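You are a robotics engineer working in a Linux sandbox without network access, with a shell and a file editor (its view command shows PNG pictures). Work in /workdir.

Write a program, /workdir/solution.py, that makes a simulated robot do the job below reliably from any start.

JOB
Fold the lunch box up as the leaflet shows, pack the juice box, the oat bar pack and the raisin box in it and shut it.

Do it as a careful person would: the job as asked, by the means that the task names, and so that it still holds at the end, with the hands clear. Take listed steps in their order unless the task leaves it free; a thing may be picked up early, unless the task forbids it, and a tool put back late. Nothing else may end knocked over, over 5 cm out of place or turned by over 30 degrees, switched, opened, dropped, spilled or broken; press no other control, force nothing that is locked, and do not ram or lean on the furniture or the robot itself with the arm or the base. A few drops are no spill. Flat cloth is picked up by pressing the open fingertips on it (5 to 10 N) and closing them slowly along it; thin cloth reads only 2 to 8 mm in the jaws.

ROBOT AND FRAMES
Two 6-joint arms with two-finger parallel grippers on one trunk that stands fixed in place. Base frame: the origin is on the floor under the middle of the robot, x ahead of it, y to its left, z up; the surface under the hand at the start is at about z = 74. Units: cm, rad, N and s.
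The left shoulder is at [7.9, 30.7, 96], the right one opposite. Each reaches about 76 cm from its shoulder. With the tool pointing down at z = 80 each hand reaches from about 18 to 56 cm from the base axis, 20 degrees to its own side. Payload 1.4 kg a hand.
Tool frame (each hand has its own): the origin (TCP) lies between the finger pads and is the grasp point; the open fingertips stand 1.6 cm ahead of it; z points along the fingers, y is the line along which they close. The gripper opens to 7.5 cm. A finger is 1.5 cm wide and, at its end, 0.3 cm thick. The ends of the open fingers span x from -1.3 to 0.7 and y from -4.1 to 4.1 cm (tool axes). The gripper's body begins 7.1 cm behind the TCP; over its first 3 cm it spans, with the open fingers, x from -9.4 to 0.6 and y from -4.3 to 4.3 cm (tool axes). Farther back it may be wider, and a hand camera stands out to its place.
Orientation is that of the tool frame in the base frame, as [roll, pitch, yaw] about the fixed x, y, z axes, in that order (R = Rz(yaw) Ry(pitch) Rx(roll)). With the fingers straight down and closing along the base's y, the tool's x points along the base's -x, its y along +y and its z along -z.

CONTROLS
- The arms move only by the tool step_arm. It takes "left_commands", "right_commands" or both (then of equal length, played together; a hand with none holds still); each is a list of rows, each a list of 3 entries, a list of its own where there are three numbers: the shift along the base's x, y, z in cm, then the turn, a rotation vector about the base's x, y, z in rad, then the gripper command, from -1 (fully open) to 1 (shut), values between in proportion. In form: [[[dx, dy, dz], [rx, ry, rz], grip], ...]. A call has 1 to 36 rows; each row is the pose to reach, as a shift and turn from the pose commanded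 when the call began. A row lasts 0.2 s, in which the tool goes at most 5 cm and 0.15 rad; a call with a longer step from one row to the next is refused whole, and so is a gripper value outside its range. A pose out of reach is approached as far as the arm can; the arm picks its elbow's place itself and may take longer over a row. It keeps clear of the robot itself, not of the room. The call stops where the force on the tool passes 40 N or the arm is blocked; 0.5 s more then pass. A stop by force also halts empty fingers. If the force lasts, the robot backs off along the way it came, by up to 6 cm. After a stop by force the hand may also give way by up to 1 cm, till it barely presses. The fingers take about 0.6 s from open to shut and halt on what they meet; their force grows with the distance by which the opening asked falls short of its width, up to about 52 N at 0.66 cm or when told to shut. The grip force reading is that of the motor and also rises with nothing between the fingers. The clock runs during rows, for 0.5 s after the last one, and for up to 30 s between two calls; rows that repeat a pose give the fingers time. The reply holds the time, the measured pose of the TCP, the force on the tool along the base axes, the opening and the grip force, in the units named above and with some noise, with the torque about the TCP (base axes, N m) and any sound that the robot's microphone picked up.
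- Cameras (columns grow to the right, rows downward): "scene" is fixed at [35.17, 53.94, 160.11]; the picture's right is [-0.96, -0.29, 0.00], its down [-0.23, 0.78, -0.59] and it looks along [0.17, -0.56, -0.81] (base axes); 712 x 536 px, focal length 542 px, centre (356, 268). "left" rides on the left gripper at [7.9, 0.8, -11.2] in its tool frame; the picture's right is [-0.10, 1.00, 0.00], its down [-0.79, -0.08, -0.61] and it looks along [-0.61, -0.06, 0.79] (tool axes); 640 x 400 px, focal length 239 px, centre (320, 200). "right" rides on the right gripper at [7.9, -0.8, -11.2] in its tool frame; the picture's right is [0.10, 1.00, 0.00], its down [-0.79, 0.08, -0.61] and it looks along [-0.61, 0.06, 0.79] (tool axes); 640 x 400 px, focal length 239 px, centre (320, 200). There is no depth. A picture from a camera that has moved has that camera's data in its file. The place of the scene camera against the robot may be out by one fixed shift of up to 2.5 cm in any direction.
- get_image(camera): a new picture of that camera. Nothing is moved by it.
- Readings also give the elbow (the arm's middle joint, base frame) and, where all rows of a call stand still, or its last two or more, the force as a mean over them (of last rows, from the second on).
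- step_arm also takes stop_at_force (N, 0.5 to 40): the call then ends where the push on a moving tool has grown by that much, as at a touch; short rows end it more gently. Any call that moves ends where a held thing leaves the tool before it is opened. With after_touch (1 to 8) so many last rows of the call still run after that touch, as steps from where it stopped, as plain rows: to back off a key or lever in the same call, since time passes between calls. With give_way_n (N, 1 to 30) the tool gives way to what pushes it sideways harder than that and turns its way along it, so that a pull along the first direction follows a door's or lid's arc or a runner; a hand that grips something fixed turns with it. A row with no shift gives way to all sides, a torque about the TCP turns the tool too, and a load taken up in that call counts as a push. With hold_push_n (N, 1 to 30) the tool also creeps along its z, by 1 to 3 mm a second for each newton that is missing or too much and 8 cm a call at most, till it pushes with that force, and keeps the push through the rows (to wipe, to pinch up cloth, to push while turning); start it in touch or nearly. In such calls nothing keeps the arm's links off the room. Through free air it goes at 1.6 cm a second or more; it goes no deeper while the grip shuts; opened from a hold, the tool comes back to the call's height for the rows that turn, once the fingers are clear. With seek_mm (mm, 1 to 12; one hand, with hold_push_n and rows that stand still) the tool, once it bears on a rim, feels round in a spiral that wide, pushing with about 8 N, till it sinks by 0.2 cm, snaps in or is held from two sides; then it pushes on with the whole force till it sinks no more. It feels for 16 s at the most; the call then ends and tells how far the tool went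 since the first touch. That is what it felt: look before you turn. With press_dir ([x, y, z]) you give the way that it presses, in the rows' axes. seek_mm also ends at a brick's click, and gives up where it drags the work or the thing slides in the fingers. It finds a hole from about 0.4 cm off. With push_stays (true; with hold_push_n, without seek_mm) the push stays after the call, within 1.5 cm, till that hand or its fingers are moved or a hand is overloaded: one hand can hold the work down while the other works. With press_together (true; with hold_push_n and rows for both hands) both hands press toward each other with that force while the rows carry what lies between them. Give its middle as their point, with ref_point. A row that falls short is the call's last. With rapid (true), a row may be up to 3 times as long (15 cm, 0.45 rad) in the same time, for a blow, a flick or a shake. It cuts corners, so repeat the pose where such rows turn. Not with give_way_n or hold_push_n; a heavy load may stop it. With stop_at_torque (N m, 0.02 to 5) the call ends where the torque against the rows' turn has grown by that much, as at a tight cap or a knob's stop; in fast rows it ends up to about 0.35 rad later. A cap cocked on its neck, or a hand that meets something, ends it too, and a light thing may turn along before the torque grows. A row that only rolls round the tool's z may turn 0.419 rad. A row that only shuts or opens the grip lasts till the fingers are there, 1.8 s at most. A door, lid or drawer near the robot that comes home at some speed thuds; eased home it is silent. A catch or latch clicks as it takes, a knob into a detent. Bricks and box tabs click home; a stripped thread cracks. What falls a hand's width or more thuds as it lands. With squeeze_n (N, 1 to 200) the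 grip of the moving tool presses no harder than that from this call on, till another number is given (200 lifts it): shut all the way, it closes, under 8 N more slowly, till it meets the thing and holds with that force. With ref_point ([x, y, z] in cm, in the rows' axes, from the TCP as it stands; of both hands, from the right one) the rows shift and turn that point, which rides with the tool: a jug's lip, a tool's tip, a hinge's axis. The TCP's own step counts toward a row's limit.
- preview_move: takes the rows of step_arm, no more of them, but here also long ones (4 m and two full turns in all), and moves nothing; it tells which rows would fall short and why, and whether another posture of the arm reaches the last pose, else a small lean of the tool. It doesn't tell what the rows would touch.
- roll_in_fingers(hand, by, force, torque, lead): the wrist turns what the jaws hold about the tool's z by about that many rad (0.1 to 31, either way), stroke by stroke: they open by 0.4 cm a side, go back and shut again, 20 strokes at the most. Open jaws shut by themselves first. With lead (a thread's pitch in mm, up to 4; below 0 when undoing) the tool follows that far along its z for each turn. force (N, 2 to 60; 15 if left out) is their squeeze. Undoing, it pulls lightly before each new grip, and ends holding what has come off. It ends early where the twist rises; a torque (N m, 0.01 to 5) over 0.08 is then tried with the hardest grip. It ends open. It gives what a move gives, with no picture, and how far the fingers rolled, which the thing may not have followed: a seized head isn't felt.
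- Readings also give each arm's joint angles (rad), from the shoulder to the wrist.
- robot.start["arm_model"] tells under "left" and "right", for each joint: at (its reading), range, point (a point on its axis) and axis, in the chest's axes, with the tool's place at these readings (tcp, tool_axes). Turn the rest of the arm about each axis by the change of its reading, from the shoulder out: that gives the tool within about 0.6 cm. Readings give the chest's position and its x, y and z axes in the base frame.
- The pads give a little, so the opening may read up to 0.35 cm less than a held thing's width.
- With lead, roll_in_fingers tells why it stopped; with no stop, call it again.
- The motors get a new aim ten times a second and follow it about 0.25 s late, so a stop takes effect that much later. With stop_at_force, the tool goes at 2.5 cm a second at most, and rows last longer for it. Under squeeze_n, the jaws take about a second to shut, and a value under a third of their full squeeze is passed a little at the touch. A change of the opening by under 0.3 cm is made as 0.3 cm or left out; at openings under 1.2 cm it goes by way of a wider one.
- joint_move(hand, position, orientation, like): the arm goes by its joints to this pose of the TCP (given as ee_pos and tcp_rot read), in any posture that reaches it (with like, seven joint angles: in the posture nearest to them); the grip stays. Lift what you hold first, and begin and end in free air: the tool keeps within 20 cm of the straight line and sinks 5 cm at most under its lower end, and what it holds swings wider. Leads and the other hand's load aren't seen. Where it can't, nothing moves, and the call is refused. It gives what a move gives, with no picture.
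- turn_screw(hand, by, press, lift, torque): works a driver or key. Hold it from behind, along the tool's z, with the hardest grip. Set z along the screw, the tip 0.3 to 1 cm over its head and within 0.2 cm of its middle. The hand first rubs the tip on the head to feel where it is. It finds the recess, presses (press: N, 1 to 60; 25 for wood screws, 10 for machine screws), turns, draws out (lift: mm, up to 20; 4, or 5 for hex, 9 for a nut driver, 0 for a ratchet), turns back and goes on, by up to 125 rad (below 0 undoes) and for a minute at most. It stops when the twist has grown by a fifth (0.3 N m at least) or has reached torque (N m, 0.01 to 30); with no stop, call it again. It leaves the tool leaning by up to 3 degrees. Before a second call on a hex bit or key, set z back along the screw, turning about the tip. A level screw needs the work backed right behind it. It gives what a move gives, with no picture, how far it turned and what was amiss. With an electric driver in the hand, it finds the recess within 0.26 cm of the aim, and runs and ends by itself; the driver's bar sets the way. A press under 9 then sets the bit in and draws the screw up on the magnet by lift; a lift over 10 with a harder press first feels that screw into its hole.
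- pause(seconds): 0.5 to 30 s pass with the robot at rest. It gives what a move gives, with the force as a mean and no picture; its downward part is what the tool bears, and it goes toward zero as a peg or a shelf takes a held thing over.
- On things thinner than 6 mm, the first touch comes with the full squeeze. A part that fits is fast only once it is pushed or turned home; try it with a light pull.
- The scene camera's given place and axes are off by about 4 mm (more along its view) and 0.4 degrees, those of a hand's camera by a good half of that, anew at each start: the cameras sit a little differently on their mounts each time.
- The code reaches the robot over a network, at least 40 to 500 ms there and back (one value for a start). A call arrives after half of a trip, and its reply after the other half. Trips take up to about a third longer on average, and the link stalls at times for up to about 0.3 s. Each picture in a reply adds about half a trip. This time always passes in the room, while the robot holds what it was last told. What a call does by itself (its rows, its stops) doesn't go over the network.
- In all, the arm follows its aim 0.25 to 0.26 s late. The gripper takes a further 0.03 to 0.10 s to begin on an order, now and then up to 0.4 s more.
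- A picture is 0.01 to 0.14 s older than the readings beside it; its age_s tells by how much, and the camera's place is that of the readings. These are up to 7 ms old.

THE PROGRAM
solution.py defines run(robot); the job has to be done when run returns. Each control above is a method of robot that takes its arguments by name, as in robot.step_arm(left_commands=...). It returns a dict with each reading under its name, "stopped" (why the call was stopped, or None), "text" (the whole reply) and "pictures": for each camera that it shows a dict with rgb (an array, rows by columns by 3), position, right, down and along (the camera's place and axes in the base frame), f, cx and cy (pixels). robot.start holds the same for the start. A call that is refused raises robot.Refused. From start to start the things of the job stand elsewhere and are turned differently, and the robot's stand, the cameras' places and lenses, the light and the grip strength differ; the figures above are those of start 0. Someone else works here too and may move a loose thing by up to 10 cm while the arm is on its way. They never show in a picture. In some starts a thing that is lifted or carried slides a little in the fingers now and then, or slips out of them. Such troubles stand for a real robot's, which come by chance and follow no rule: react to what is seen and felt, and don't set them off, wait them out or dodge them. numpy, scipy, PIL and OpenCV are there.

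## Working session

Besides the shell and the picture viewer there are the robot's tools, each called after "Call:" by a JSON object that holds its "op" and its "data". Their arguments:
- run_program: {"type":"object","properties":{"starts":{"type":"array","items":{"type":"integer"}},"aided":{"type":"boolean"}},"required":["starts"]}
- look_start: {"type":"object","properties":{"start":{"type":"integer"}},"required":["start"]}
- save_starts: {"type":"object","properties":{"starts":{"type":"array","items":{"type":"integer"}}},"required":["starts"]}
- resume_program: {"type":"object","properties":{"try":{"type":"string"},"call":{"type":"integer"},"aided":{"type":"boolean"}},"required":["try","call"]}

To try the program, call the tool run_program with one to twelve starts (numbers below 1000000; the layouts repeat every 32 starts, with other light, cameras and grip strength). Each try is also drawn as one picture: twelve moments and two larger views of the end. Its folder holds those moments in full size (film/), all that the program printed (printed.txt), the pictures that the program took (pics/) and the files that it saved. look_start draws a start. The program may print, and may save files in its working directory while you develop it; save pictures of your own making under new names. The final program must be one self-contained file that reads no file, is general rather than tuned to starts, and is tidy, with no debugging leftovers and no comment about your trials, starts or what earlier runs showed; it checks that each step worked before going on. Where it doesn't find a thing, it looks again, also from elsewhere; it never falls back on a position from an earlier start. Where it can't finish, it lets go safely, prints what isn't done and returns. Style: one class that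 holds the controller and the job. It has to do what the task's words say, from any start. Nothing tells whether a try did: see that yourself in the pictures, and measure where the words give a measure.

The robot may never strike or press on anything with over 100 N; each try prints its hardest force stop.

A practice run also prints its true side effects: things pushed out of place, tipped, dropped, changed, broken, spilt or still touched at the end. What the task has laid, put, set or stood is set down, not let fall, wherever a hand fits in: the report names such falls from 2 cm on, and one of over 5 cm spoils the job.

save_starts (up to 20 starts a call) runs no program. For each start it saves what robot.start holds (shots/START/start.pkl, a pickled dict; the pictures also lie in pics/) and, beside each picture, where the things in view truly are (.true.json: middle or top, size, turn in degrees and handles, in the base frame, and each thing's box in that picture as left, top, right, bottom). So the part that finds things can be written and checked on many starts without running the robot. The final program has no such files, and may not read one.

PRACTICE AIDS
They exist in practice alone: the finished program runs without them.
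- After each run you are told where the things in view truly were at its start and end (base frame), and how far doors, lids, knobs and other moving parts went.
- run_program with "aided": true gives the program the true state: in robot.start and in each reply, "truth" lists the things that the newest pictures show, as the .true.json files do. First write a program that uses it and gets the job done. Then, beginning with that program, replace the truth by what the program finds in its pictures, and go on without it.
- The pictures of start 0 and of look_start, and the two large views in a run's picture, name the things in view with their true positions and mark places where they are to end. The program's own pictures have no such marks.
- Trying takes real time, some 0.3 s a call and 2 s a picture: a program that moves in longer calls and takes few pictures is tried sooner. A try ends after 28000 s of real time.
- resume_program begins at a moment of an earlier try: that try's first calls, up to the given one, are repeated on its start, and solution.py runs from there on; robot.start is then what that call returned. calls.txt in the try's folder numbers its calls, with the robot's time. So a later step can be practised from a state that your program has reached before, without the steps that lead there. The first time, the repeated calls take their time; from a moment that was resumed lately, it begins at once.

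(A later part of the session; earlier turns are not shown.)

```bash
cd /workdir; cat mk; wc -l src/*.py; cat src/a_geom.py
```

```text
#!/bin/bash
# mk name: solution.py = src parts + dev hooks + dev/name.py ; mk final: without hooks
cd /workdir
if [ "$1" = final ]; then cat src/[a-y]_*.py > solution.py; else cat src/[a-x]_*.py src/z_dev.py dev/$1.py > solution.py; fi
python3 -m py_compile solution.py
  301 src/a_geom.py
  182 src/b_vis.py
  324 src/c_core.py
   82 src/d_job.py
  400 src/e_fold.py
  144 src/f_pack.py
   53 src/z_dev.py
 1486 total
"""Fold the lunch box, pack the three snacks in it and shut it.

Lengths are in cm. The box frame has its origin in the middle of the box's floor,
u across the blank, v towards the lid and w up. The hands' readings are off by
several degrees, so one Kalman filter estimates the arms' errors, the box's place
and its crease angles from pictures, and all moves are given in true coordinates.
"""
import re
from collections import namedtuple
from contextlib import suppress
from functools import partial
from itertools import product

import cv2
import numpy as np
from scipy.ndimage import median_filter
from scipy.optimize import least_squares
from scipy.spatial.distance import cdist
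from scipy.spatial.transform import Rotation

TABLE = 74.0
UP = np.array([0.0, 0.0, 1.0])
HANDS = ("left", "right")

# ---------------------------------------------------------------- arms

SIGN = {"left": 1, "right": -1}
OTHER = {"left": "right", "right": "left"}
JOINT_LOW = np.array([-2.583, -1.536, 0.035, -1.536, 0.035, -2.059])
JOINT_HIGH = np.array([3.019, 2.059, 3.054, 1.536, 3.107, 2.059])
STIFFNESS = np.array([8000, 8000, 8000, 1000, 1000, 1000])  # N cm / rad
FRICTION_LAG = np.radians([0.2, 0.3, 0.2, 0.18, 0.2, 0.2])
UPPER_ARM, FOREARM, FOREARM_BEND = 26.4, np.hypot(24.5, 6.0), np.arctan2(6.0, 24.5)
FLANGE = np.array([[0.0, 0, 1], [0, 1, 0], [-1, 0, 0]])
TIP = np.array([-0.1, 0.0, 1.6])  # the end of the fingers in the tool frame
OPEN = 7.5
MOST_GIVE = 11.0  # an arm that trails its command by much more counts as blocked
SLIDE_PRESS = 5.0
UNDERCUT = 6.0
MIDDLE = 5.5  # v of the middle of the flat blank

NO_PUSH = np.zeros(3)

# Where the tip is to be, the tool's axes, the opening asked for and the force that the tip exerts.
# The tip is the point of the hand that lies at `offset` (tool frame) from the middle of the fingers' ends.
Aim = namedtuple("Aim", "tip axes opening push offset", defaults=(0.0, NO_PUSH, np.zeros(3)))
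ACROSS = np.array([0.0, 1.0, 0.0])  # the line along which the fingers close


def raised(aim, height):
    return aim._replace(tip=aim.tip + height * UP)


def turn(axis, angle):
    c, s = np.cos(angle), np.sin(angle)
    i, j = (axis + 1) % 3, (axis + 2) % 3
    matrix = np.eye(3)
    matrix[i, i], matrix[i, j], matrix[j, i], matrix[j, j] = c, -s, s, c
    return matrix


def matrix_of(rotvec):
    return Rotation.from_rotvec(rotvec).as_matrix()


def rotvec_of(matrix):
    return Rotation.from_matrix(matrix).as_rotvec()


def heading(degrees):
    return np.array([np.cos(np.radians(degrees)), np.sin(np.radians(degrees)), 0.0])


def bearing(vector):
    return np.degrees(np.arctan2(vector[1], vector[0]))


def wrap(degrees, period=360):
    return (degrees + period / 2) % period - period / 2


def shoulder(hand):
    return np.array([6.0, 30.0 * SIGN[hand], 96.0])


def leaning(towards, lean):
    return matrix_of(np.cross(heading(towards), UP) * np.radians(lean))


def tool_axes(facing, towards=0.0, lean=0.0):
    """The hand's camera looks along the bearing `facing`; the fingers point down, leaning `towards`."""
    return leaning(towards, lean) @ turn(2, np.radians(facing)) @ np.diag([-1.0, 1, -1])


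def chain(hand, q):
    """The places of the shoulder, the elbow, the two wrist joints and the TCP, and the tool's axes."""
    s = SIGN[hand]
    axes = turn(2, -s * q[0])
    places = [shoulder(hand) + 2 * axes[:, 0]]
    for angle, link in ((q[1], (0, 0, UPPER_ARM)), (q[2] - np.pi / 2, (24.5, 0, 6)), (q[3], (7.4, 0, 0))):
        axes = axes @ turn(1, angle)
        places.append(places[-1] + axes @ link)
    axes = axes @ turn(2, s * (q[4] - np.pi / 2)) @ turn(0, -s * q[5])
    return places + [places[-1] + axes @ (16.63, 0, -4.4)], axes @ FLANGE


def forward(hand, q):
    places, axes = chain(hand, q)
    return places[-1], axes


def fingertip(place, axes, offset=0.0):
    return place + axes @ (TIP + offset)


def tcp_of(aim):
    return aim.tip - fingertip(0, aim.axes, aim.offset)


def inverse(hand, place, axes):
    """The joint angles for a pose of the TCP, and how many cm of reach are to spare."""
    s = SIGN[hand]
    wrist = place - axes @ (4.4, 0, 16.63) - shoulder(hand)
    swing = np.arctan2(wrist[1], wrist[0])
    local = turn(2, -swing) @ axes @ FLANGE.T
    pitch, yaw = np.arctan2(-local[2, 0], local[0, 0]), np.arcsin(np.clip(local[1, 0], -1, 1))
    rest = (turn(1, pitch) @ turn(2, yaw)).T @ local
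    out, up = np.hypot(*wrist[:2]) - 2 - 7.4 * np.cos(pitch), wrist[2] + 7.4 * np.sin(pitch)
    spare = UPPER_ARM + FOREARM - np.hypot(out, up)
    span = UPPER_ARM + FOREARM - max(spare, 0.05)
    lift = np.arccos(np.clip((UPPER_ARM**2 + span**2 - FOREARM**2) / (2 * UPPER_ARM * span), -1, 1))
    elbow = np.arccos(np.clip((UPPER_ARM**2 + FOREARM**2 - span**2) / (2 * UPPER_ARM * FOREARM), -1, 1))
    q1, q2 = np.pi / 2 - np.arctan2(up, out) - lift, np.pi - elbow + FOREARM_BEND
    roll = np.arctan2(rest[2, 1], rest[1, 1])
    return np.array([-s * swing, q1, q2, pitch - q1 - q2 + np.pi / 2, np.pi / 2 + s * yaw, -s * roll]), spare


def clear_of_trunk(hand, place, axes):
    """Whether the hand and its camera keep off the shoulder and the plate that it stands on."""
    camera, body, wrist = place + np.array([(8.2, 0, -12), (-4.4, 0, -8), (-4.4, 0, -16.6)]) @ axes.T
    from_plate = [np.linalg.norm(np.maximum(0, (p[0] - 17, abs(p[1]) - 42.6, abs(p[2] - 82.1) - 4.6))) for p in (camera, body, place)]
    from_shoulder = np.linalg.norm(camera - shoulder(hand)), np.linalg.norm((wrist - shoulder(hand))[:2])
    return (np.r_[from_plate, from_shoulder] > (2.4, 7.7, 2.4, 10.2, 14.8)).all()


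# The gripper as spheres (x, y, z, radius in the tool frame); a finger's y counts from its pad.
FINGER = np.array([(x, 0.6 * r, 1.6 - h, r) for h, flare, r in ((0.4, -0.6, 0.4), (2, -2.3, 0.5), (4, -4.2, 0.8), (6, -8.4, 1.2)) for x in np.linspace(0, flare, 1 + int(h))])
PALM = np.array(
    [(x, y, -8, 1.6) for x in (-8, -4.4, -1) for y in (-3, 0, 3)] + [(-4.4, 0, z, 3.3) for z in (-11.5, -14.5)] + [(x, 0, -12, 1.6) for x in (1, 3.5, 6)] + [(8.2, 0, -12, 2.2)]
)


def spheres(hand, aim):
    """The hand and the forearm as spheres; those of the arm include the margin that the robot keeps."""
    gripper = np.vstack([PALM] + [(FINGER + (0, aim.opening / 2, 0, 0)) * (1, s, 1, 1) for s in (-1, 1)])
    gripper[:, :3] = gripper[:, :3] @ aim.axes.T + tcp_of(aim)
    _, elbow, bend, wrist, _ = chain(hand, inverse(hand, tcp_of(aim), aim.axes)[0])[0]
    across = np.cross(wrist - bend, np.cross(UP, wrist - shoulder(hand)))
    motor = wrist + np.outer((-3, 0, 3.6), across / np.linalg.norm(across))
    return np.vstack([gripper, np.c_[np.vstack([motor, np.linspace(elbow, bend, 7)]), np.full(10, 5.5)]])


def gap_between(a, b):
    return (cdist(a[:, :3], b[:, :3]) - a[:, 3:] - b[:, 3]).min()


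def behind(balls, points, eye):
    """Which points are hidden from `eye` by one of the spheres."""
    balls = balls[np.linalg.norm(balls[:, :3] - eye, axis=1) > balls[:, 3] + 4]
    rays, centres = points - eye, balls[:, :3] - eye
    part = np.clip(rays @ centres.T / (rays**2).sum(1)[:, None], 0, 1)
    return (np.linalg.norm(part[..., None] * rays[:, None] - centres, axis=2) < balls[:, 3] + 0.2).any(1)


def jacobian(function, x, step=1e-4):
    at = function(x)
    return np.array([(function(x + d) - at) / step for d in np.eye(len(x)) * step]).T


# ---------------------------------------------------------------- the blank

Panel = namedtuple("Panel", "parent hinge outward outline")
PANELS = []


def add_panel(parent, hinge, outward, outline, su=1, sv=1):
    flip = np.array([su, sv], float)
    PANELS.append(Panel(parent, hinge * flip, outward * flip, outline * flip))
    return len(PANELS) - 1


def symmetric(*half):
    return list(half) + [(-u, v) for u, v in half[::-1]]


FLOOR = add_panel(None, (0, 0), (0, 1), symmetric((8.6, -6.7), (8.6, 6.7)))
SIDE = {s: add_panel(FLOOR, (8.6, 0), (1, 0), [(8.6, -6.47), (14.8, -6.47), (14.8, 6.47), (8.6, 6.47)], s) for s in (-1, 1)}
EAR = {
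    (s, t): add_panel(SIDE[s], (0, 6.47), (0, 1), [(8.8, 6.47), (14.68, 6.47), (14.68, 10.45), (13.7, 12.4), (8.8, 12.4)], s, t)
    for s in (-1, 1)
    for t in (-1, 1)
}
FRONT = add_panel(FLOOR, (0, -6.7), (0, -1), symmetric((8.6, -12.92), (8.6, -6.7)))
RIM = add_panel(FRONT, (0, -12.92), (0, -1), symmetric((8.4, -13.39), (8.4, -12.92)))
INNER = add_panel(RIM, (0, -13.39), (0, -1), symmetric((8.14, -19.52), (8.38, -13.39)))
BACK = add_panel(FLOOR, (0, 6.7), (0, 1), symmetric((8.6, 6.7), (8.6, 12.91)))
LID = add_panel(BACK, (0, 12.91), (0, 1), symmetric((8.25, 12.91), (8.25, 25.61)))
WING_OUTLINE = [(8.25, 13.3), (9.4, 13.6), (11.01, 15), (12.48, 17), (13.77, 19.7), (13.77, 23.2), (8.25, 25.3)]
WING = {s: add_panel(LID, (8.25, 0), (1, 0), WING_OUTLINE, s) for s in (-1, 1)}
FLAP = add_panel(LID, (0, 25.61), (0, 1), symmetric((7.88, 25.61), (6.65, 31.2)))

# Rolling the inner wall over: the front wall's angle, the roll, the outer finger's place (v, w) and the push.
ROLL = [(78, 70, (-9.3, 4), 1), (82, 85, (-8.7, 3.5), 2), (85, 100, (-8.2, 3.3), 2), (87, 115, (-8, 3.2), 2), (88, 130, (-7.6, 2.8), 2), (89, 145, (-7.3, 2.5), 2), (90, 160, (-7, 2.2), 1)]


def panel_frames(angles):
    """For each panel the turn and shift that carry it from the flat blank to its folded place."""
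    turns, shifts = np.tile(np.eye(3), (len(PANELS), 1, 1)), np.tile([0, 0, 0.08], (len(PANELS), 1))
    for i, (parent, hinge, (a, b), _) in enumerate(PANELS[1:], 1):
        cross, angle, hinge = np.array([[0, 0, -a], [0, 0, -b], [a, b, 0]]), np.radians(angles[i]), np.append(hinge, 0)
        fold = np.eye(3) + np.sin(angle) * cross + (1 - np.cos(angle)) * cross @ cross
        turns[i], shifts[i] = turns[parent] @ fold, shifts[parent] + turns[parent] @ (hinge - fold @ hinge)
    return turns, shifts


def sample_outlines(spacing=0.6):
    """Points on the panels' edges (panel, is a crease, u, v, along, inward), and each panel's bounding lines."""
    samples, bounds = [], []
    for i, panel in enumerate(PANELS):
        lines = []
        for a, b in zip(panel.outline, np.roll(panel.outline, -1, 0)):
            length = np.linalg.norm(b - a)
            along = (b - a) / length
            inward = np.array([-along[1], along[0]])
            inward *= np.sign(inward @ (panel.outline.mean(0) - a))
            lines.append([*inward, -inward @ a])
            creases = [k for k, p in enumerate(PANELS) if k and i in (k, p.parent) and np.abs((np.array([a, b]) - p.hinge) @ p.outward).max() < 0.01]
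            count = max(1, int(length / spacing))
            if creases in ([], [i]):
                samples += [[i, len(creases), *(a + (b - a) * (k + 0.5) / count), *along, *inward] for k in range(count)]
        bounds.append(np.array(lines))
    samples += [[FLOOR, 0, s * u, -6.25, 1, 0, 0, 0] for s in (-1, 1) for u in np.arange(3.2, 6.4, 0.4)]  # the tabs' slots
    return np.array(samples), bounds


SAMPLES, PANEL_BOUNDS = sample_outlines()
SAMPLE_PANEL = SAMPLES[:, 0].astype(int)


def folded_samples(angles):
    turns, shifts = panel_frames(angles)
    plane = turns[SAMPLE_PANEL][:, :, :2]
    return np.einsum("nij,nj->ni", plane, SAMPLES[:, 2:4]) + shifts[SAMPLE_PANEL], np.einsum("nij,nj->ni", plane, SAMPLES[:, 4:6])


def in_sight(angles, points, eye):
    """Which samples show as an edge from `eye`: not on a flat crease and not behind another panel."""
    shown = (SAMPLES[:, 1] == 0) | (np.abs(angles[SAMPLE_PANEL]) > 30)
    distance = np.linalg.norm(points - eye, axis=1)
    for i, (axes, shift, bounds) in enumerate(zip(*panel_frames(angles), PANEL_BOUNDS)):
        e, p = (eye - shift) @ axes, (points - shift) @ axes
        part = e[2] / (e[2] - p[:, 2] + 1e-9)
        hit = e[:2] + part[:, None] * (p[:, :2] - e[:2])
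        inside = (hit @ bounds[:, :2].T + bounds[:, 2]).min(1) > -0.03
        shown &= ~(inside & (part > 0) & ((1 - part) * distance > 0.35) & (SAMPLE_PANEL != i))
    return shown


def gap_to_card(balls, angles):
    """The least distance from spheres (box frame) to the panels that stand off the table."""
    gaps = [np.inf]
    for axes, shift, bounds, panel in zip(*panel_frames(angles), PANEL_BOUNDS, PANELS):
        if (panel.outline @ axes[2, :2] + shift[2]).max() > 1:
            p = (balls[:, :3] - shift) @ axes
            beyond = np.maximum(0, -(p[:, :2] @ bounds[:, :2].T + bounds[:, 2]).min(1))
            gaps.append((np.hypot(beyond, p[:, 2]) - balls[:, 3]).min())
    return min(gaps)


# ---------------------------------------------------------------- the snacks

# A pack's length, width and height, its colour as ranges of warmth and greenness, and its way into the box:
# where it is lowered and where it is then left (u, v), with the hand rolled away from the nearest wall.
Pack = namedtuple("Pack", "name size warmth greenness lowered left roll")
PACKS = (
    Pack("juice box", (8.5, 4.2, 3.0), (-0.3, 0.55), (0.3, 2), (3.3, -0.4), (4.4, -0.4), 6),
    Pack("oat bar pack", (10.5, 3.2, 1.8), (0.74, 3), (0.16, 2), (-1.6, 0.7), (0.3, 0.3), 0),
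    Pack("raisin box", (6.0, 4.0, 2.0), (-0.5, 0.5), (-2, -0.13), (-4.6, -0.8), (-4.3, -0.8), -7),
)
PACKS_ROW = -30.0  # the y at which packs wait during the folding
PACK_SQUEEZE = 14.0
PACKING_LEANS = (20, 15, 25, 10, 30)
ANY_LEAN = PACKING_LEANS + (0, 35, 40, -10, -20)


def block(pack, place, steps=2):
    """A grid of points that fills a pack lying at `place` (x, y, turn in degrees)."""
    grid = np.array(list(product(np.linspace(-0.5, 0.5, steps), (-0.5, 0.5), (0, 1))))
    return grid * pack.size @ turn(2, np.radians(place[2])).T + (*place[:2], TABLE)
```

```bash
cd /workdir; cat src/b_vis.py
```

```text
# ---------------------------------------------------------------- pictures

# A picture with its camera's place, axes (right, down, along), focal length and centre.
View = namedtuple("View", "rgb eye axes focal centre")
TABLE_WARMTH, TABLE_GREENNESS = -0.2, 0.05


def project(view, points):
    local = (points - view.eye) @ view.axes
    return local[..., :2] / np.maximum(local[..., 2:], 1.0) * view.focal + view.centre


def read_at(image, pixels):
    pixels = pixels.astype(np.float32)
    return cv2.remap(image, pixels[..., 0], pixels[..., 1], cv2.INTER_LINEAR)


def blur(image, sigma):
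    return cv2.GaussianBlur(image.astype(np.float32), (0, 0), sigma)


def grow(mask, size):
    return cv2.dilate(mask.astype(np.uint8), np.ones((size, size))) > 0


def tints(rgb, sigma):
    """Warmth (red against blue), greenness and lightness, all as logarithms."""
    red, green, blue = np.log(blur(rgb, sigma) + 10).transpose(2, 0, 1)
    return red - blue, green - (red + blue) / 2, (red + green + blue) / 3


def white_balance(rgb):
    """The gains that give the table, the bluest large thing in a picture, a standard colour."""
    warmth, greenness, light = tints(rgb, 3)
    lit = light > np.log(60)
    table = lit & (warmth < np.percentile(warmth[lit], 3) + 0.08)
    warm, green = TABLE_WARMTH - np.median(warmth[table]), TABLE_GREENNESS - np.median(greenness[table])
    return np.exp([warm / 2, green, -warm / 2]).astype(np.float32)


def search_box(view, angles, xs, ys, yaws):
    """The pose, out of a grid, at which the most free edges have card inside and table outside; and that share."""
    warmth = tints(view.rgb, 1.5)[0]
    card = np.clip((warmth - 0.25) / 0.15, 0, 1) - np.clip((0.02 - warmth) / 0.1, 0, 1)
    free = np.flatnonzero(SAMPLES[:, 1] == 0)[::3]
    points, inward = folded_samples(angles)[0][free], (panel_frames(angles)[0][SAMPLE_PANEL[free]][:, :, :2] @ SAMPLES[free, 6:8, None])[..., 0]
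    places = np.array([(x, y, TABLE) for x in xs for y in ys])
    scores = []
    for yaw in yaws:
        inside, outside = (read_at(card, project(view, places[:, None] + (points + d * inward) @ turn(2, np.radians(yaw)).T)) for d in (1.5, -1.5))
        scores.append((inside - outside + np.minimum(inside, 0)).mean(1) / 2)
    k, i = np.unravel_index(np.argmax(scores), np.shape(scores))
    return np.append(places[i, :2], yaws[k]), scores[k][i]


def edge_maps(rgb):
    """Edge direction (as a doubled angle), edge strength, how far to trust it, and where the grippers are not."""
    warmth, _, light = tints(rgb, 0.7)
    tensor = 0
    for channel in (light, 0.6 * warmth):
        gx, gy = cv2.Scharr(channel, -1, 1, 0) / 32, cv2.Scharr(channel, -1, 0, 1) / 32
        tensor = tensor + np.dstack([gx * gx - gy * gy, 2 * gx * gy])
    tensor = blur(tensor, 1.0)
    energy = np.linalg.norm(tensor, axis=2) + 1e-12
    gripper = (light < np.log(85)) & (np.abs(blur(warmth, 1.5) - 0.05) < 0.16)
    clear = ~grow(~grow(~gripper, 5), 9)
    trust = energy / (energy + 0.025**2) * clear * grow(blur(warmth, 1.0) > 0.27, 7)
    return tensor / energy[..., None], np.sqrt(energy), trust.astype(np.float32), clear.astype(np.float32)


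Fit = namedtuple("Fit", "change information matched expected")


def fit_box(view, angles, cov, hands):
    """Fit the folded outline to a picture taken from `view` (box frame); the spheres `hands` hide parts of it.

    The unknowns, with the prior `cov`, are the camera's turn and shift and the change of each crease.
    Returns them with their information matrix, and each panel's matched and expected edge points.
    """
    direction, strength, trust, clear = edge_maps(view.rgb)
    rng, prior = np.random.default_rng(0), np.linalg.inv(cov)

    def edges(x):
        moved = view._replace(eye=view.eye + x[3:6], axes=matrix_of(x[:3]) @ view.axes)
        points, along = folded_samples(angles + x[6:])
        pixels = project(moved, points)
        return pixels, project(moved, points + 0.3 * along) - pixels, points

    def linearise(x):
        pixels, along, points = edges(x)
        length = np.linalg.norm(along, axis=1)
        keep = in_sight(angles + x[6:], points, view.eye + x[3:6]) & ~behind(hands, points, view.eye) & (length > 0.25)
        keep &= ((pixels > 2) & (pixels < np.array(trust.shape[::-1]) - 3)).all(1)
        normal = (along[keep] / length[keep, None])[:, ::-1] * [1, -1]
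        slope = jacobian(lambda y: (edges(y)[0][keep] * normal).sum(1), x, 1e-3)
        doubled = np.c_[normal[:, 0] ** 2 - normal[:, 1] ** 2, 2 * normal[:, 0] * normal[:, 1]]
        return pixels[keep], normal, doubled[:, None], slope, keep

    x, spread = np.zeros(len(cov)), cov
    for sigma in (7, 5, 4, 3, 2):  # coarse: sample the unknowns on ever sharper edge maps
        pixels, normal, doubled, slope, keep = linearise(x)
        if len(pixels) < 20:
            return None
        across = pixels[:, None] + np.arange(-60, 61)[:, None] * normal[:, None]
        profile = (read_at(blur(direction * trust[..., None], sigma) * sigma / 2, across) * doubled).sum(2)
        mean = np.zeros(len(x))
        for _ in range(3):
            tries = mean + rng.standard_normal((1500, len(x))) @ np.linalg.cholesky(spread).T
            score = profile[np.arange(len(pixels)), np.clip(np.rint(tries @ slope.T).astype(int) + 60, 0, 120)].sum(1)
            best = tries[np.argsort(((x + tries) @ prior * (x + tries)).sum(1) - score)[:100]]
            mean, spread = best[:30].mean(0), 0.8 * np.cov(best.T) + 0.25 * spread
        x = x + mean
    offsets = np.arange(-8, 8.1, 0.5)
    for reach in (5, 4, 3, 2.5, 2, 2):  # fine: robust least squares on the nearest edges
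        pixels, normal, doubled, slope, keep = linearise(x)
        if len(pixels) < 20:
            return None
        across = pixels[:, None] + offsets[:, None] * normal[:, None]
        edge, aligned = read_at(strength, across), np.clip((read_at(direction, across) * doubled).sum(2), 0, 1)
        peak = (edge >= np.roll(edge, 1, 1)) & (edge > np.roll(edge, -1, 1)) & (np.abs(offsets) < 8)
        score = read_at(trust, across) * aligned**3 * peak * np.exp(-0.5 * (offsets / reach) ** 2)
        rows, k = np.arange(len(pixels)), score.argmax(1)
        before, at, after = edge[rows, k - 1], edge[rows, k], edge[rows, k + 1]
        miss = offsets[k] + 0.25 * np.clip((before - after) / np.minimum(before - 2 * at + after, -1e-9), -1, 1)
        step = np.zeros(len(x))
        for _ in range(4):
            weight = score[rows, k] / (1 + (2.5 * (miss - slope @ step) / reach) ** 2) / 2.5**2
            information = slope.T @ (slope * weight[:, None])
            step = np.linalg.solve(information + prior, slope.T @ (weight * miss) - prior @ x)
        x = x + step
    matched = (score[rows, k] > 0.3) & (np.abs(miss - slope @ step) < 1.6)
    expected = matched | ((read_at(clear, pixels[None])[0] > 0.5) & (SAMPLES[keep, 1] == 0))
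    fit_box.debug = (edges(x)[0][keep], matched, expected)
    return Fit(x, information, *(np.bincount(SAMPLE_PANEL[keep], m, len(PANELS)) for m in (matched, expected)))


def on_plane(view, pixels, height):
    """Where the rays through `pixels` meet a level plane; far off for those that don't."""
    rays = np.c_[(pixels - view.centre) / view.focal, np.ones(len(pixels))] @ view.axes.T
    return view.eye + rays * (height - view.eye[2]) / np.minimum(rays[:, 2:], -0.05)


# A pack's place (x, y, turn) and by how many cm its outline misses that of its colour in the picture.
Sighting = namedtuple("Sighting", "place miss")
CLEAR_VIEW = 0.6


def fit_pack(view, pack):
    """The sighting of a pack in a picture; None if it doesn't show."""
    warmth, greenness, _ = tints(view.rgb, 0.9)
    coloured = cv2.inRange(np.dstack([warmth, greenness]), *zip(pack.warmth, pack.greenness))
    pixels = np.argwhere(grow(~grow(coloured == 0, 2), 2))[:, ::-1]
    points = on_plane(view, pixels, TABLE + pack.size[2] / 2)
    near = (np.abs(points[:, :2] - (50, -5)) < (36, 52)).all(1)
    pixels, points = pixels[near], points[near]
    if len(pixels) < 25:
        return None
    some = points[:: 1 + len(points) // 300]
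    middle = some[(cdist(some, some) < pack.size[0] / 2).sum(1).argmax()]
    mine = np.linalg.norm(points - middle, axis=1) < pack.size[0] / 2 + 5
    middle = points[mine].mean(0)
    directions = np.array([heading(angle)[:2] for angle in range(0, 360, 10)]).T
    reach, scale = (pixels[mine] @ directions).max(0) + 0.5, (middle - view.eye) @ view.axes[:, 2] / view.focal

    def miss(place):
        return scale * ((project(view, block(pack, place)) @ directions).max(0) - reach)

    fit = min((least_squares(miss, [*middle[:2], yaw], x_scale=(1, 1, 15)) for yaw in (1, 46, 91, 136)), key=lambda fit: fit.cost)
    return Sighting(fit.x, np.sqrt(np.mean(fit.fun**2)))


MAP_X, MAP_Y = np.arange(5.0, 90), np.arange(-60.0, 70)
MAP = np.dstack([*np.meshgrid(MAP_X, MAP_Y, indexing="ij"), np.full((len(MAP_X), len(MAP_Y)), TABLE)])


def bare_table(view):
    """Which cells of the map show the table's colour in a picture."""
    warmth, greenness, _ = tints(view.rgb, 1.5)
    blue = (warmth < TABLE_WARMTH + 0.09) & (np.abs(greenness - TABLE_GREENNESS) < 0.08)
    return (read_at(np.float32(~grow(~blue, 3)), project(view, MAP)) > 0.5) & ((MAP - view.eye) @ view.axes[:, 2] > 5)
```

```bash
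cd /workdir; cat src/c_core.py
```

```text
# ---------------------------------------------------------------- the filter's state

SPREADS = []


def add_state(*spreads):
    SPREADS.extend(spreads)
    return np.arange(len(SPREADS) - len(spreads), len(SPREADS))


BOX = add_state(2.0, 2.0, 4.0)  # x, y and the turn in degrees
CREASES = add_state(*[0.3] * len(PANELS))  # degrees
OFFSETS = {h: add_state(*np.radians([0.5, 0.7, 0.7, 3.5, 1.5, 2.5])) for h in HANDS}  # true joints less their readings
SHIFT = {h: add_state(0.4, 0.3, 0.6) for h in HANDS}
LOCAL = {h: add_state(0.007, 0.007, 0.007, 0.15, 0.15, 0.15) for h in HANDS}  # what holds only near one posture
MOUNT = {h: add_state(0.004, 0.004, 0.004, 0.2, 0.2, 0.2) for h in HANDS}  # a camera's turn and shift
MOUNT["scene"] = add_state(0.006, 0.006, 0.006, 1.2, 1.2, 1.2)
SPREADS = np.array(SPREADS)


class Failed(Exception):
    """A step could not be done."""


class LunchBoxJob:
    carrying = False
    sounds = ""

    def __init__(self, robot):
        self.robot = robot
        self.reading = robot.start
        self.state, self.cov = np.zeros(len(SPREADS)), np.diag(SPREADS**2)
        self.aim, self.sent, self.joints, self.lag, self.camera_in_tool, self.pictured_at = {}, {}, {}, {}, {}, {}
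        self.bare, self.packs = np.zeros(MAP.shape[:2], bool), {}
        self.gains = {camera: white_balance(picture["rgb"]) for camera, picture in robot.start["pictures"].items()}
        for hand in HANDS:
            self.take_over(hand, OPEN)
            place, axes = self.sent[hand]
            view = self.view_of(robot.start["pictures"][hand])
            self.camera_in_tool[hand] = (view.eye - place) @ axes, axes.T @ view.axes
            self.pictured_at[hand] = self.joints[hand]

    # ------------------------------------------------------------ moving

    def true_pose(self, hand, joints, state):
        place, axes = forward(hand, joints + state[OFFSETS[hand]])
        return place + self.hand_shift(hand, state), matrix_of(state[LOCAL[hand][:3]]) @ axes

    @staticmethod
    def hand_shift(hand, state):
        """A wrist offset barely moves the TCP with the arm straight ahead, hence the term in x."""
        return state[SHIFT[hand]] + state[LOCAL[hand][3:]] + (27 * state[OFFSETS[hand][3]], 0, -0.45)

    def joints_for(self, hand, aim):
        place = tcp_of(aim) - self.hand_shift(hand, self.state)
        joints, spare = inverse(hand, place, matrix_of(-self.state[LOCAL[hand][:3]]) @ aim.axes)
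        return joints - self.state[OFFSETS[hand]], spare

    def can_reach(self, hand, aim):
        joints, spare = self.joints_for(hand, aim)
        in_range = (joints > JOINT_LOW + 0.04).all() and (joints < JOINT_HIGH - 0.04).all()
        return spare > 1.0 and in_range and clear_of_trunk(hand, *forward(hand, joints))

    def read_pose(self, hand):
        return np.array(self.reading[hand + "_ee_pos"]), Rotation.from_euler("xyz", self.reading[hand + "_tcp_rot"]).as_matrix()

    def where(self, hand, offset=0.0):
        """Where the tip truly is, and the tool's axes."""
        place, axes = self.true_pose(hand, inverse(hand, *self.read_pose(hand))[0], self.state)
        return fingertip(place, axes, offset), axes

    def take_over(self, hand, opening):
        """Go on from where the hand has come to rest."""
        self.sent[hand] = self.read_pose(hand)
        self.joints[hand], self.lag[hand] = inverse(hand, *self.sent[hand])[0], np.zeros(6)
        self.aim[hand] = Aim(*self.where(hand), opening)

    def between(self, hand, start, end, count):
        """Aims on the straight line to `end`; the tool turns as the joints would turn it."""
        a, b = (inverse(hand, tcp_of(aim), aim.axes)[0] for aim in (start, end))
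        aims = []
        for part in np.arange(1, count) / count:
            mixed = Aim(*(p + (q - p) * part for p, q in zip(start, end)))
            aims.append(mixed._replace(axes=forward(hand, a + (b - a) * part)[1]))
        return aims + [end]

    def rows_needed(self, hand, start, end, speed):
        axes = [start.axes] + [aim.axes for aim in self.between(hand, start, end, 4)]
        swing = 4 * max(np.linalg.norm(rotvec_of(b @ a.T)) for a, b in zip(axes, axes[1:]))
        needs = np.linalg.norm(tcp_of(end) - tcp_of(start)) / speed, swing / 0.12, abs(end.opening - start.opening) / 2.5, np.linalg.norm(end.push - start.push) / (3 * min(speed, 2))
        return max(1, int(np.ceil(max(needs))))

    def command_for(self, hand, aim):
        """The pose to send: past the aim by the joints' friction, and by their give under the wanted push."""
        joints = self.joints_for(hand, aim)[0]
        self.lag[hand] = np.clip(self.lag[hand] + joints - self.joints[hand], -FRICTION_LAG, FRICTION_LAG)
        self.joints[hand] = joints
        if aim.push.any():
            slope = jacobian(lambda q: fingertip(*forward(hand, q), aim.offset), joints)
            give = aim.push @ slope / STIFFNESS
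            joints = joints + give * min(1, MOST_GIVE / np.linalg.norm(slope @ give))
        return forward(hand, np.clip(joints + self.lag[hand], JOINT_LOW, JOINT_HIGH))

    def move(self, paths, speed=3.5, rest=0, **options):
        """Take each hand through its list of aims, the hands in step, at `speed` cm a row."""
        aims = {hand: [self.aim[hand]] for hand in paths}
        for k in range(max(map(len, paths.values()))):
            ends = {hand: path[min(k, len(path) - 1)] for hand, path in paths.items()}
            count = max(self.rows_needed(hand, aims[hand][-1], end, speed) for hand, end in ends.items())
            for hand, end in ends.items():
                aims[hand] += self.between(hand, aims[hand][-1], end, count)
        rows = [dict(zip(aims, row)) for row in zip(*aims.values())][1:]
        rows = [{hand: (*self.command_for(hand, aim), aim) for hand, aim in row.items()} for row in rows + rows[-1:] * rest]
        while rows:
            rows = self.short_steps(rows)
            rows = rows[self.send(rows[:36], options) :]

    def short_steps(self, rows):
        """The rows of poses, with more put in wherever a step is longer than the robot allows."""
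        result, last = [], self.sent
        for row in rows:
            steps = {h: (row[h][0] - last[h][0], rotvec_of(row[h][1] @ last[h][1].T)) for h in row}
            count = int(max(max(np.linalg.norm(shift) / 4.9, np.linalg.norm(spin) / 0.148) for shift, spin in steps.values())) + 1
            for part in np.arange(1, count + 1) / count:
                result.append({h: (last[h][0] + part * shift, matrix_of(part * spin) @ last[h][1], row[h][2]) for h, (shift, spin) in steps.items()})
            last = row
        return result

    def send(self, rows, options):
        """Play the rows and tell how many were done. Card that springs from between the fingers is no reason to stop."""
        calls = {}
        for hand in rows[0]:
            origin, origin_axes = self.sent[hand]
            calls[hand + "_commands"] = [
                [(place - origin).tolist(), rotvec_of(axes @ origin_axes.T).tolist(), float(1 - 2 * aim.opening / OPEN)]
                for place, axes, aim in (row[hand] for row in rows)
            ]
        self.reading = self.robot.step_arm(**calls, **options)
        self.sounds += self.reading.get("heard", "")
        stopped = self.reading["stopped"]
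        trouble = stopped or next((key for key in self.reading if "out of reach" in key), "")
        row = re.search(r"row (\d+)", trouble)
        done = min(len(rows), int(row.group(1))) if row else len(rows)
        for hand, (place, axes, aim) in rows[done - 1].items():
            self.sent[hand], self.aim[hand] = (place, axes), aim
        idle = {hand: [aim] for hand, aim in self.aim.items() if hand not in rows[0] and aim.push.any()}
        for hand in HANDS if stopped else rows[0] if trouble else ():
            self.take_over(hand, self.aim[hand].opening)
        if trouble and (self.carrying or "left the tool" not in trouble):
            raise Failed(trouble)
        if stopped and idle:  # a stop also ends the other hand's push
            self.move(idle, speed=2)
        return done

    def wait(self, seconds):
        for part in np.diff(np.r_[np.arange(0, seconds, 30), seconds]):
            self.reading = self.robot.pause(seconds=float(max(part, 0.5)))

    def route(self, hand, end, height):
        """The aims that take a hand up to `height` above the table, across and down to `end`."""
        start = self.aim[hand]._replace(push=NO_PUSH)
        over = [aim._replace(tip=np.append(aim.tip[:2], max(aim.tip[2], TABLE + height)), push=NO_PUSH) for aim in (start, end)]
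        return [start, *over, end]

    # ------------------------------------------------------------ the box's frame

    @property
    def angles(self):
        return self.state[CREASES]

    def at(self, u, v, w=0.0):
        x, y, yaw = self.state[BOX]
        return turn(2, np.radians(yaw)) @ (u, v, w) + (x, y, TABLE)

    def in_box_frame(self, point):
        return (point - self.at(0, 0)) @ turn(2, np.radians(self.state[BOX[2]]))

    def balls(self, hand, aim):
        balls = spheres(hand, aim)
        return np.c_[self.in_box_frame(balls[:, :3]), balls[:, 3]]

    def pose(self, hand, spot, facing, towards=0.0, lean=0.0, opening=0.0, push=NO_PUSH):
        """An aim given in the box's frame."""
        yaw = self.state[BOX[2]]
        return self.within_reach(hand, Aim(self.at(*spot), tool_axes(facing + yaw, towards + yaw, lean), opening, turn(2, np.radians(yaw)) @ push))

    def within_reach(self, hand, aim):
        """The aim, with the fingers leaning as far as the arm needs to get there: outward, or off the trunk."""
        for lean, towards in product(range(0, 70, 2), (bearing(aim.tip - shoulder(hand)), 180)):
            leant = aim._replace(axes=leaning(towards, lean) @ aim.axes)
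            if self.can_reach(hand, leant):
                return leant
        raise Failed(f"the {hand} hand cannot reach {aim.tip.round(1)}")

    def travel(self, hand, end, height=9, **options):
        """Bring a hand to `end` by the way that keeps clearest of the other arm and the card."""
        other, routes = self.balls(OTHER[hand], self.aim[OTHER[hand]]), []
        for rise, aside in product((0, -4, 4, 9), (0, 8)):
            start, up, over, _ = self.route(hand, end, height + rise)
            routes.append([start, up, over._replace(tip=over.tip + (0, aside * SIGN[hand], 0)), end])

        def room(route):
            aims = [aim for a, b in zip(route[1:], route[2:]) for aim in self.between(hand, a, b, 8)]
            if not all(self.can_reach(hand, aim) for aim in aims):
                return -np.inf
            balls = np.vstack([self.balls(hand, aim) for aim in aims])
            return min(gap_between(balls, other), gap_to_card(balls, self.angles) + 2.5, 3.5)

        self.move({hand: max(routes, key=room)}, **options)

    # ------------------------------------------------------------ looking

    @staticmethod
    def view_of(picture):
        axes = np.array([picture["right"], picture["down"], picture["along"]], float).T
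        u, _, vt = np.linalg.svd(axes)
        return View(picture["rgb"], np.array(picture["position"], float), u @ vt, picture["f"], np.array([picture["cx"], picture["cy"]]) - 0.5)

    def picture(self, camera):
        """A new picture, with its camera where the readings put it."""
        view = self.view_of(self.robot.get_image(camera=camera)["pictures"][camera])
        view = view._replace(rgb=view.rgb * self.gains[camera])
        if camera in HANDS:
            joints = self.joints_behind(camera, view)
            kept = np.exp(-np.linalg.norm(joints - self.pictured_at[camera]) / 0.7)
            self.pictured_at[camera], local = joints, LOCAL[camera]
            self.state[local] *= kept
            self.cov[local] *= kept
            self.cov[:, local] *= kept
            self.cov[local, local] += (1 - kept**2) * SPREADS[local] ** 2
        return view

    def joints_behind(self, hand, view):
        eye, axes = self.camera_in_tool[hand]
        tool = view.axes @ axes.T
        return inverse(hand, view.eye - tool @ eye, tool)[0]

    def corrected(self, camera, view, state):
        """The view with its camera where it truly is."""
        mount = state[MOUNT[camera]]
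        if camera == "scene":
            return view._replace(eye=view.eye + mount[3:], axes=matrix_of(mount[:3]) @ view.axes)
        eye, axes = self.camera_in_tool[camera]
        place, tool = self.true_pose(camera, self.joints_behind(camera, view), state)
        return view._replace(eye=place + tool @ (eye + mount[3:]), axes=tool @ matrix_of(mount[:3]) @ axes)

    def seen_from_box(self, camera, view, state):
        view, box = self.corrected(camera, view, state), turn(2, np.radians(state[BOX[2]]))
        return view._replace(eye=(view.eye - (*state[BOX[:2]], TABLE)) @ box, axes=box.T @ view.axes)

    def absorb(self, slope, change, information):
        """Update the filter from the fitted `change` of quantities that depend on the state by `slope`."""
        cov = slope @ self.cov @ slope.T
        gain = self.cov @ slope.T @ np.linalg.inv(cov)
        self.state += gain @ change
        self.cov -= gain @ (cov - np.linalg.inv(np.linalg.inv(cov) + information)) @ gain.T
        self.cov = (self.cov + self.cov.T) / 2

    def expect(self, index, value, spread):
        """Forget what is known of some entries of the state in favour of a guess."""
        self.state[index] = value
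        self.cov[index], self.cov[:, index] = 0, 0
        self.cov[index, index] = np.square(spread)

    def loosen(self, shift, spin):
        """The box may have slid by about `shift` cm and `spin` degrees."""
        self.cov[BOX, BOX] += np.square([shift, shift, spin])

    def fit_view(self, camera, view):
        """The fit of the box to a picture, how its unknowns depend on the state, and how well it matches (0 to 1)."""
        seen = self.seen_from_box(camera, view, self.state)

        def unknowns(state):
            other = self.seen_from_box(camera, view, state)
            return np.r_[rotvec_of(other.axes @ seen.axes.T), other.eye, state[CREASES]]

        slope = jacobian(unknowns, self.state)
        cov = slope @ self.cov @ slope.T
        fit = fit_box(seen, self.angles, cov, np.vstack([self.balls(hand, self.aim[hand])[:-10] for hand in HANDS]))
        if fit is None or fit.change @ np.linalg.solve(cov, fit.change) > 45:
            return None, None, 0.0
        return fit, slope, fit.matched.sum() / max(fit.expected.sum(), 50)

    def measure(self, camera, view):
        """Update the filter from a picture. If the box isn't where it was, search round there for it."""
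        fit, slope, match = self.fit_view(camera, view)
        if match < 0.75:
            state, cov = self.state.copy(), self.cov.copy()
            grid = [state[i] + np.arange(-span, span + 1, step) for i, span, step in zip(BOX, (14, 14, 44), (2, 2, 4))]
            self.expect(BOX, search_box(self.corrected(camera, view, state), self.angles, *grid)[0], (1.5, 1.5, 3.5))
            anew = self.fit_view(camera, view)
            if anew[2] > max(match + 0.1, 0.65):
                fit, slope, match = anew
            else:
                self.state, self.cov = state, cov
        if match < 0.6:
            return None
        self.absorb(slope, fit.change, fit.information)
        return fit

    def look(self, camera):
        return self.measure(camera, self.picture(camera))

    def find_fingertips(self, hand, views):
        """Calibrate a hand camera's mount on the tips of the open fingers, dark in all of `views`."""
        brightest = np.max([view.rgb.mean(2) for view in views], 0)
        eye, axes = self.camera_in_tool[hand]

        def tips(state):
            mount = state[MOUNT[hand]]
            view = views[0]._replace(eye=eye + mount[3:], axes=matrix_of(mount[:3]) @ axes)
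            return project(view, np.array([[0.53, -3.97, 1.6], [0.53, 3.97, 1.6]])).ravel()

        found = []
        for column, row in np.rint(tips(self.state)).astype(int).reshape(2, 2):
            window = brightest[row - 16 : row + 24, column - 16 : column + 17]
            dark = window < (np.percentile(window, 5) + np.median(window)) / 2
            top = np.argmax(dark.sum(1) >= 2)
            found += [column - 16 + np.nonzero(dark[top : top + 4])[1].mean(), row - 16 + top]
        miss, slope = found - tips(self.state), jacobian(tips, self.state)
        if np.abs(miss).max() < 15:
            cov = slope @ self.cov @ slope.T
            self.absorb(slope, cov @ np.linalg.solve(cov + 0.5 * np.eye(4), miss), 2 * np.eye(4))
```

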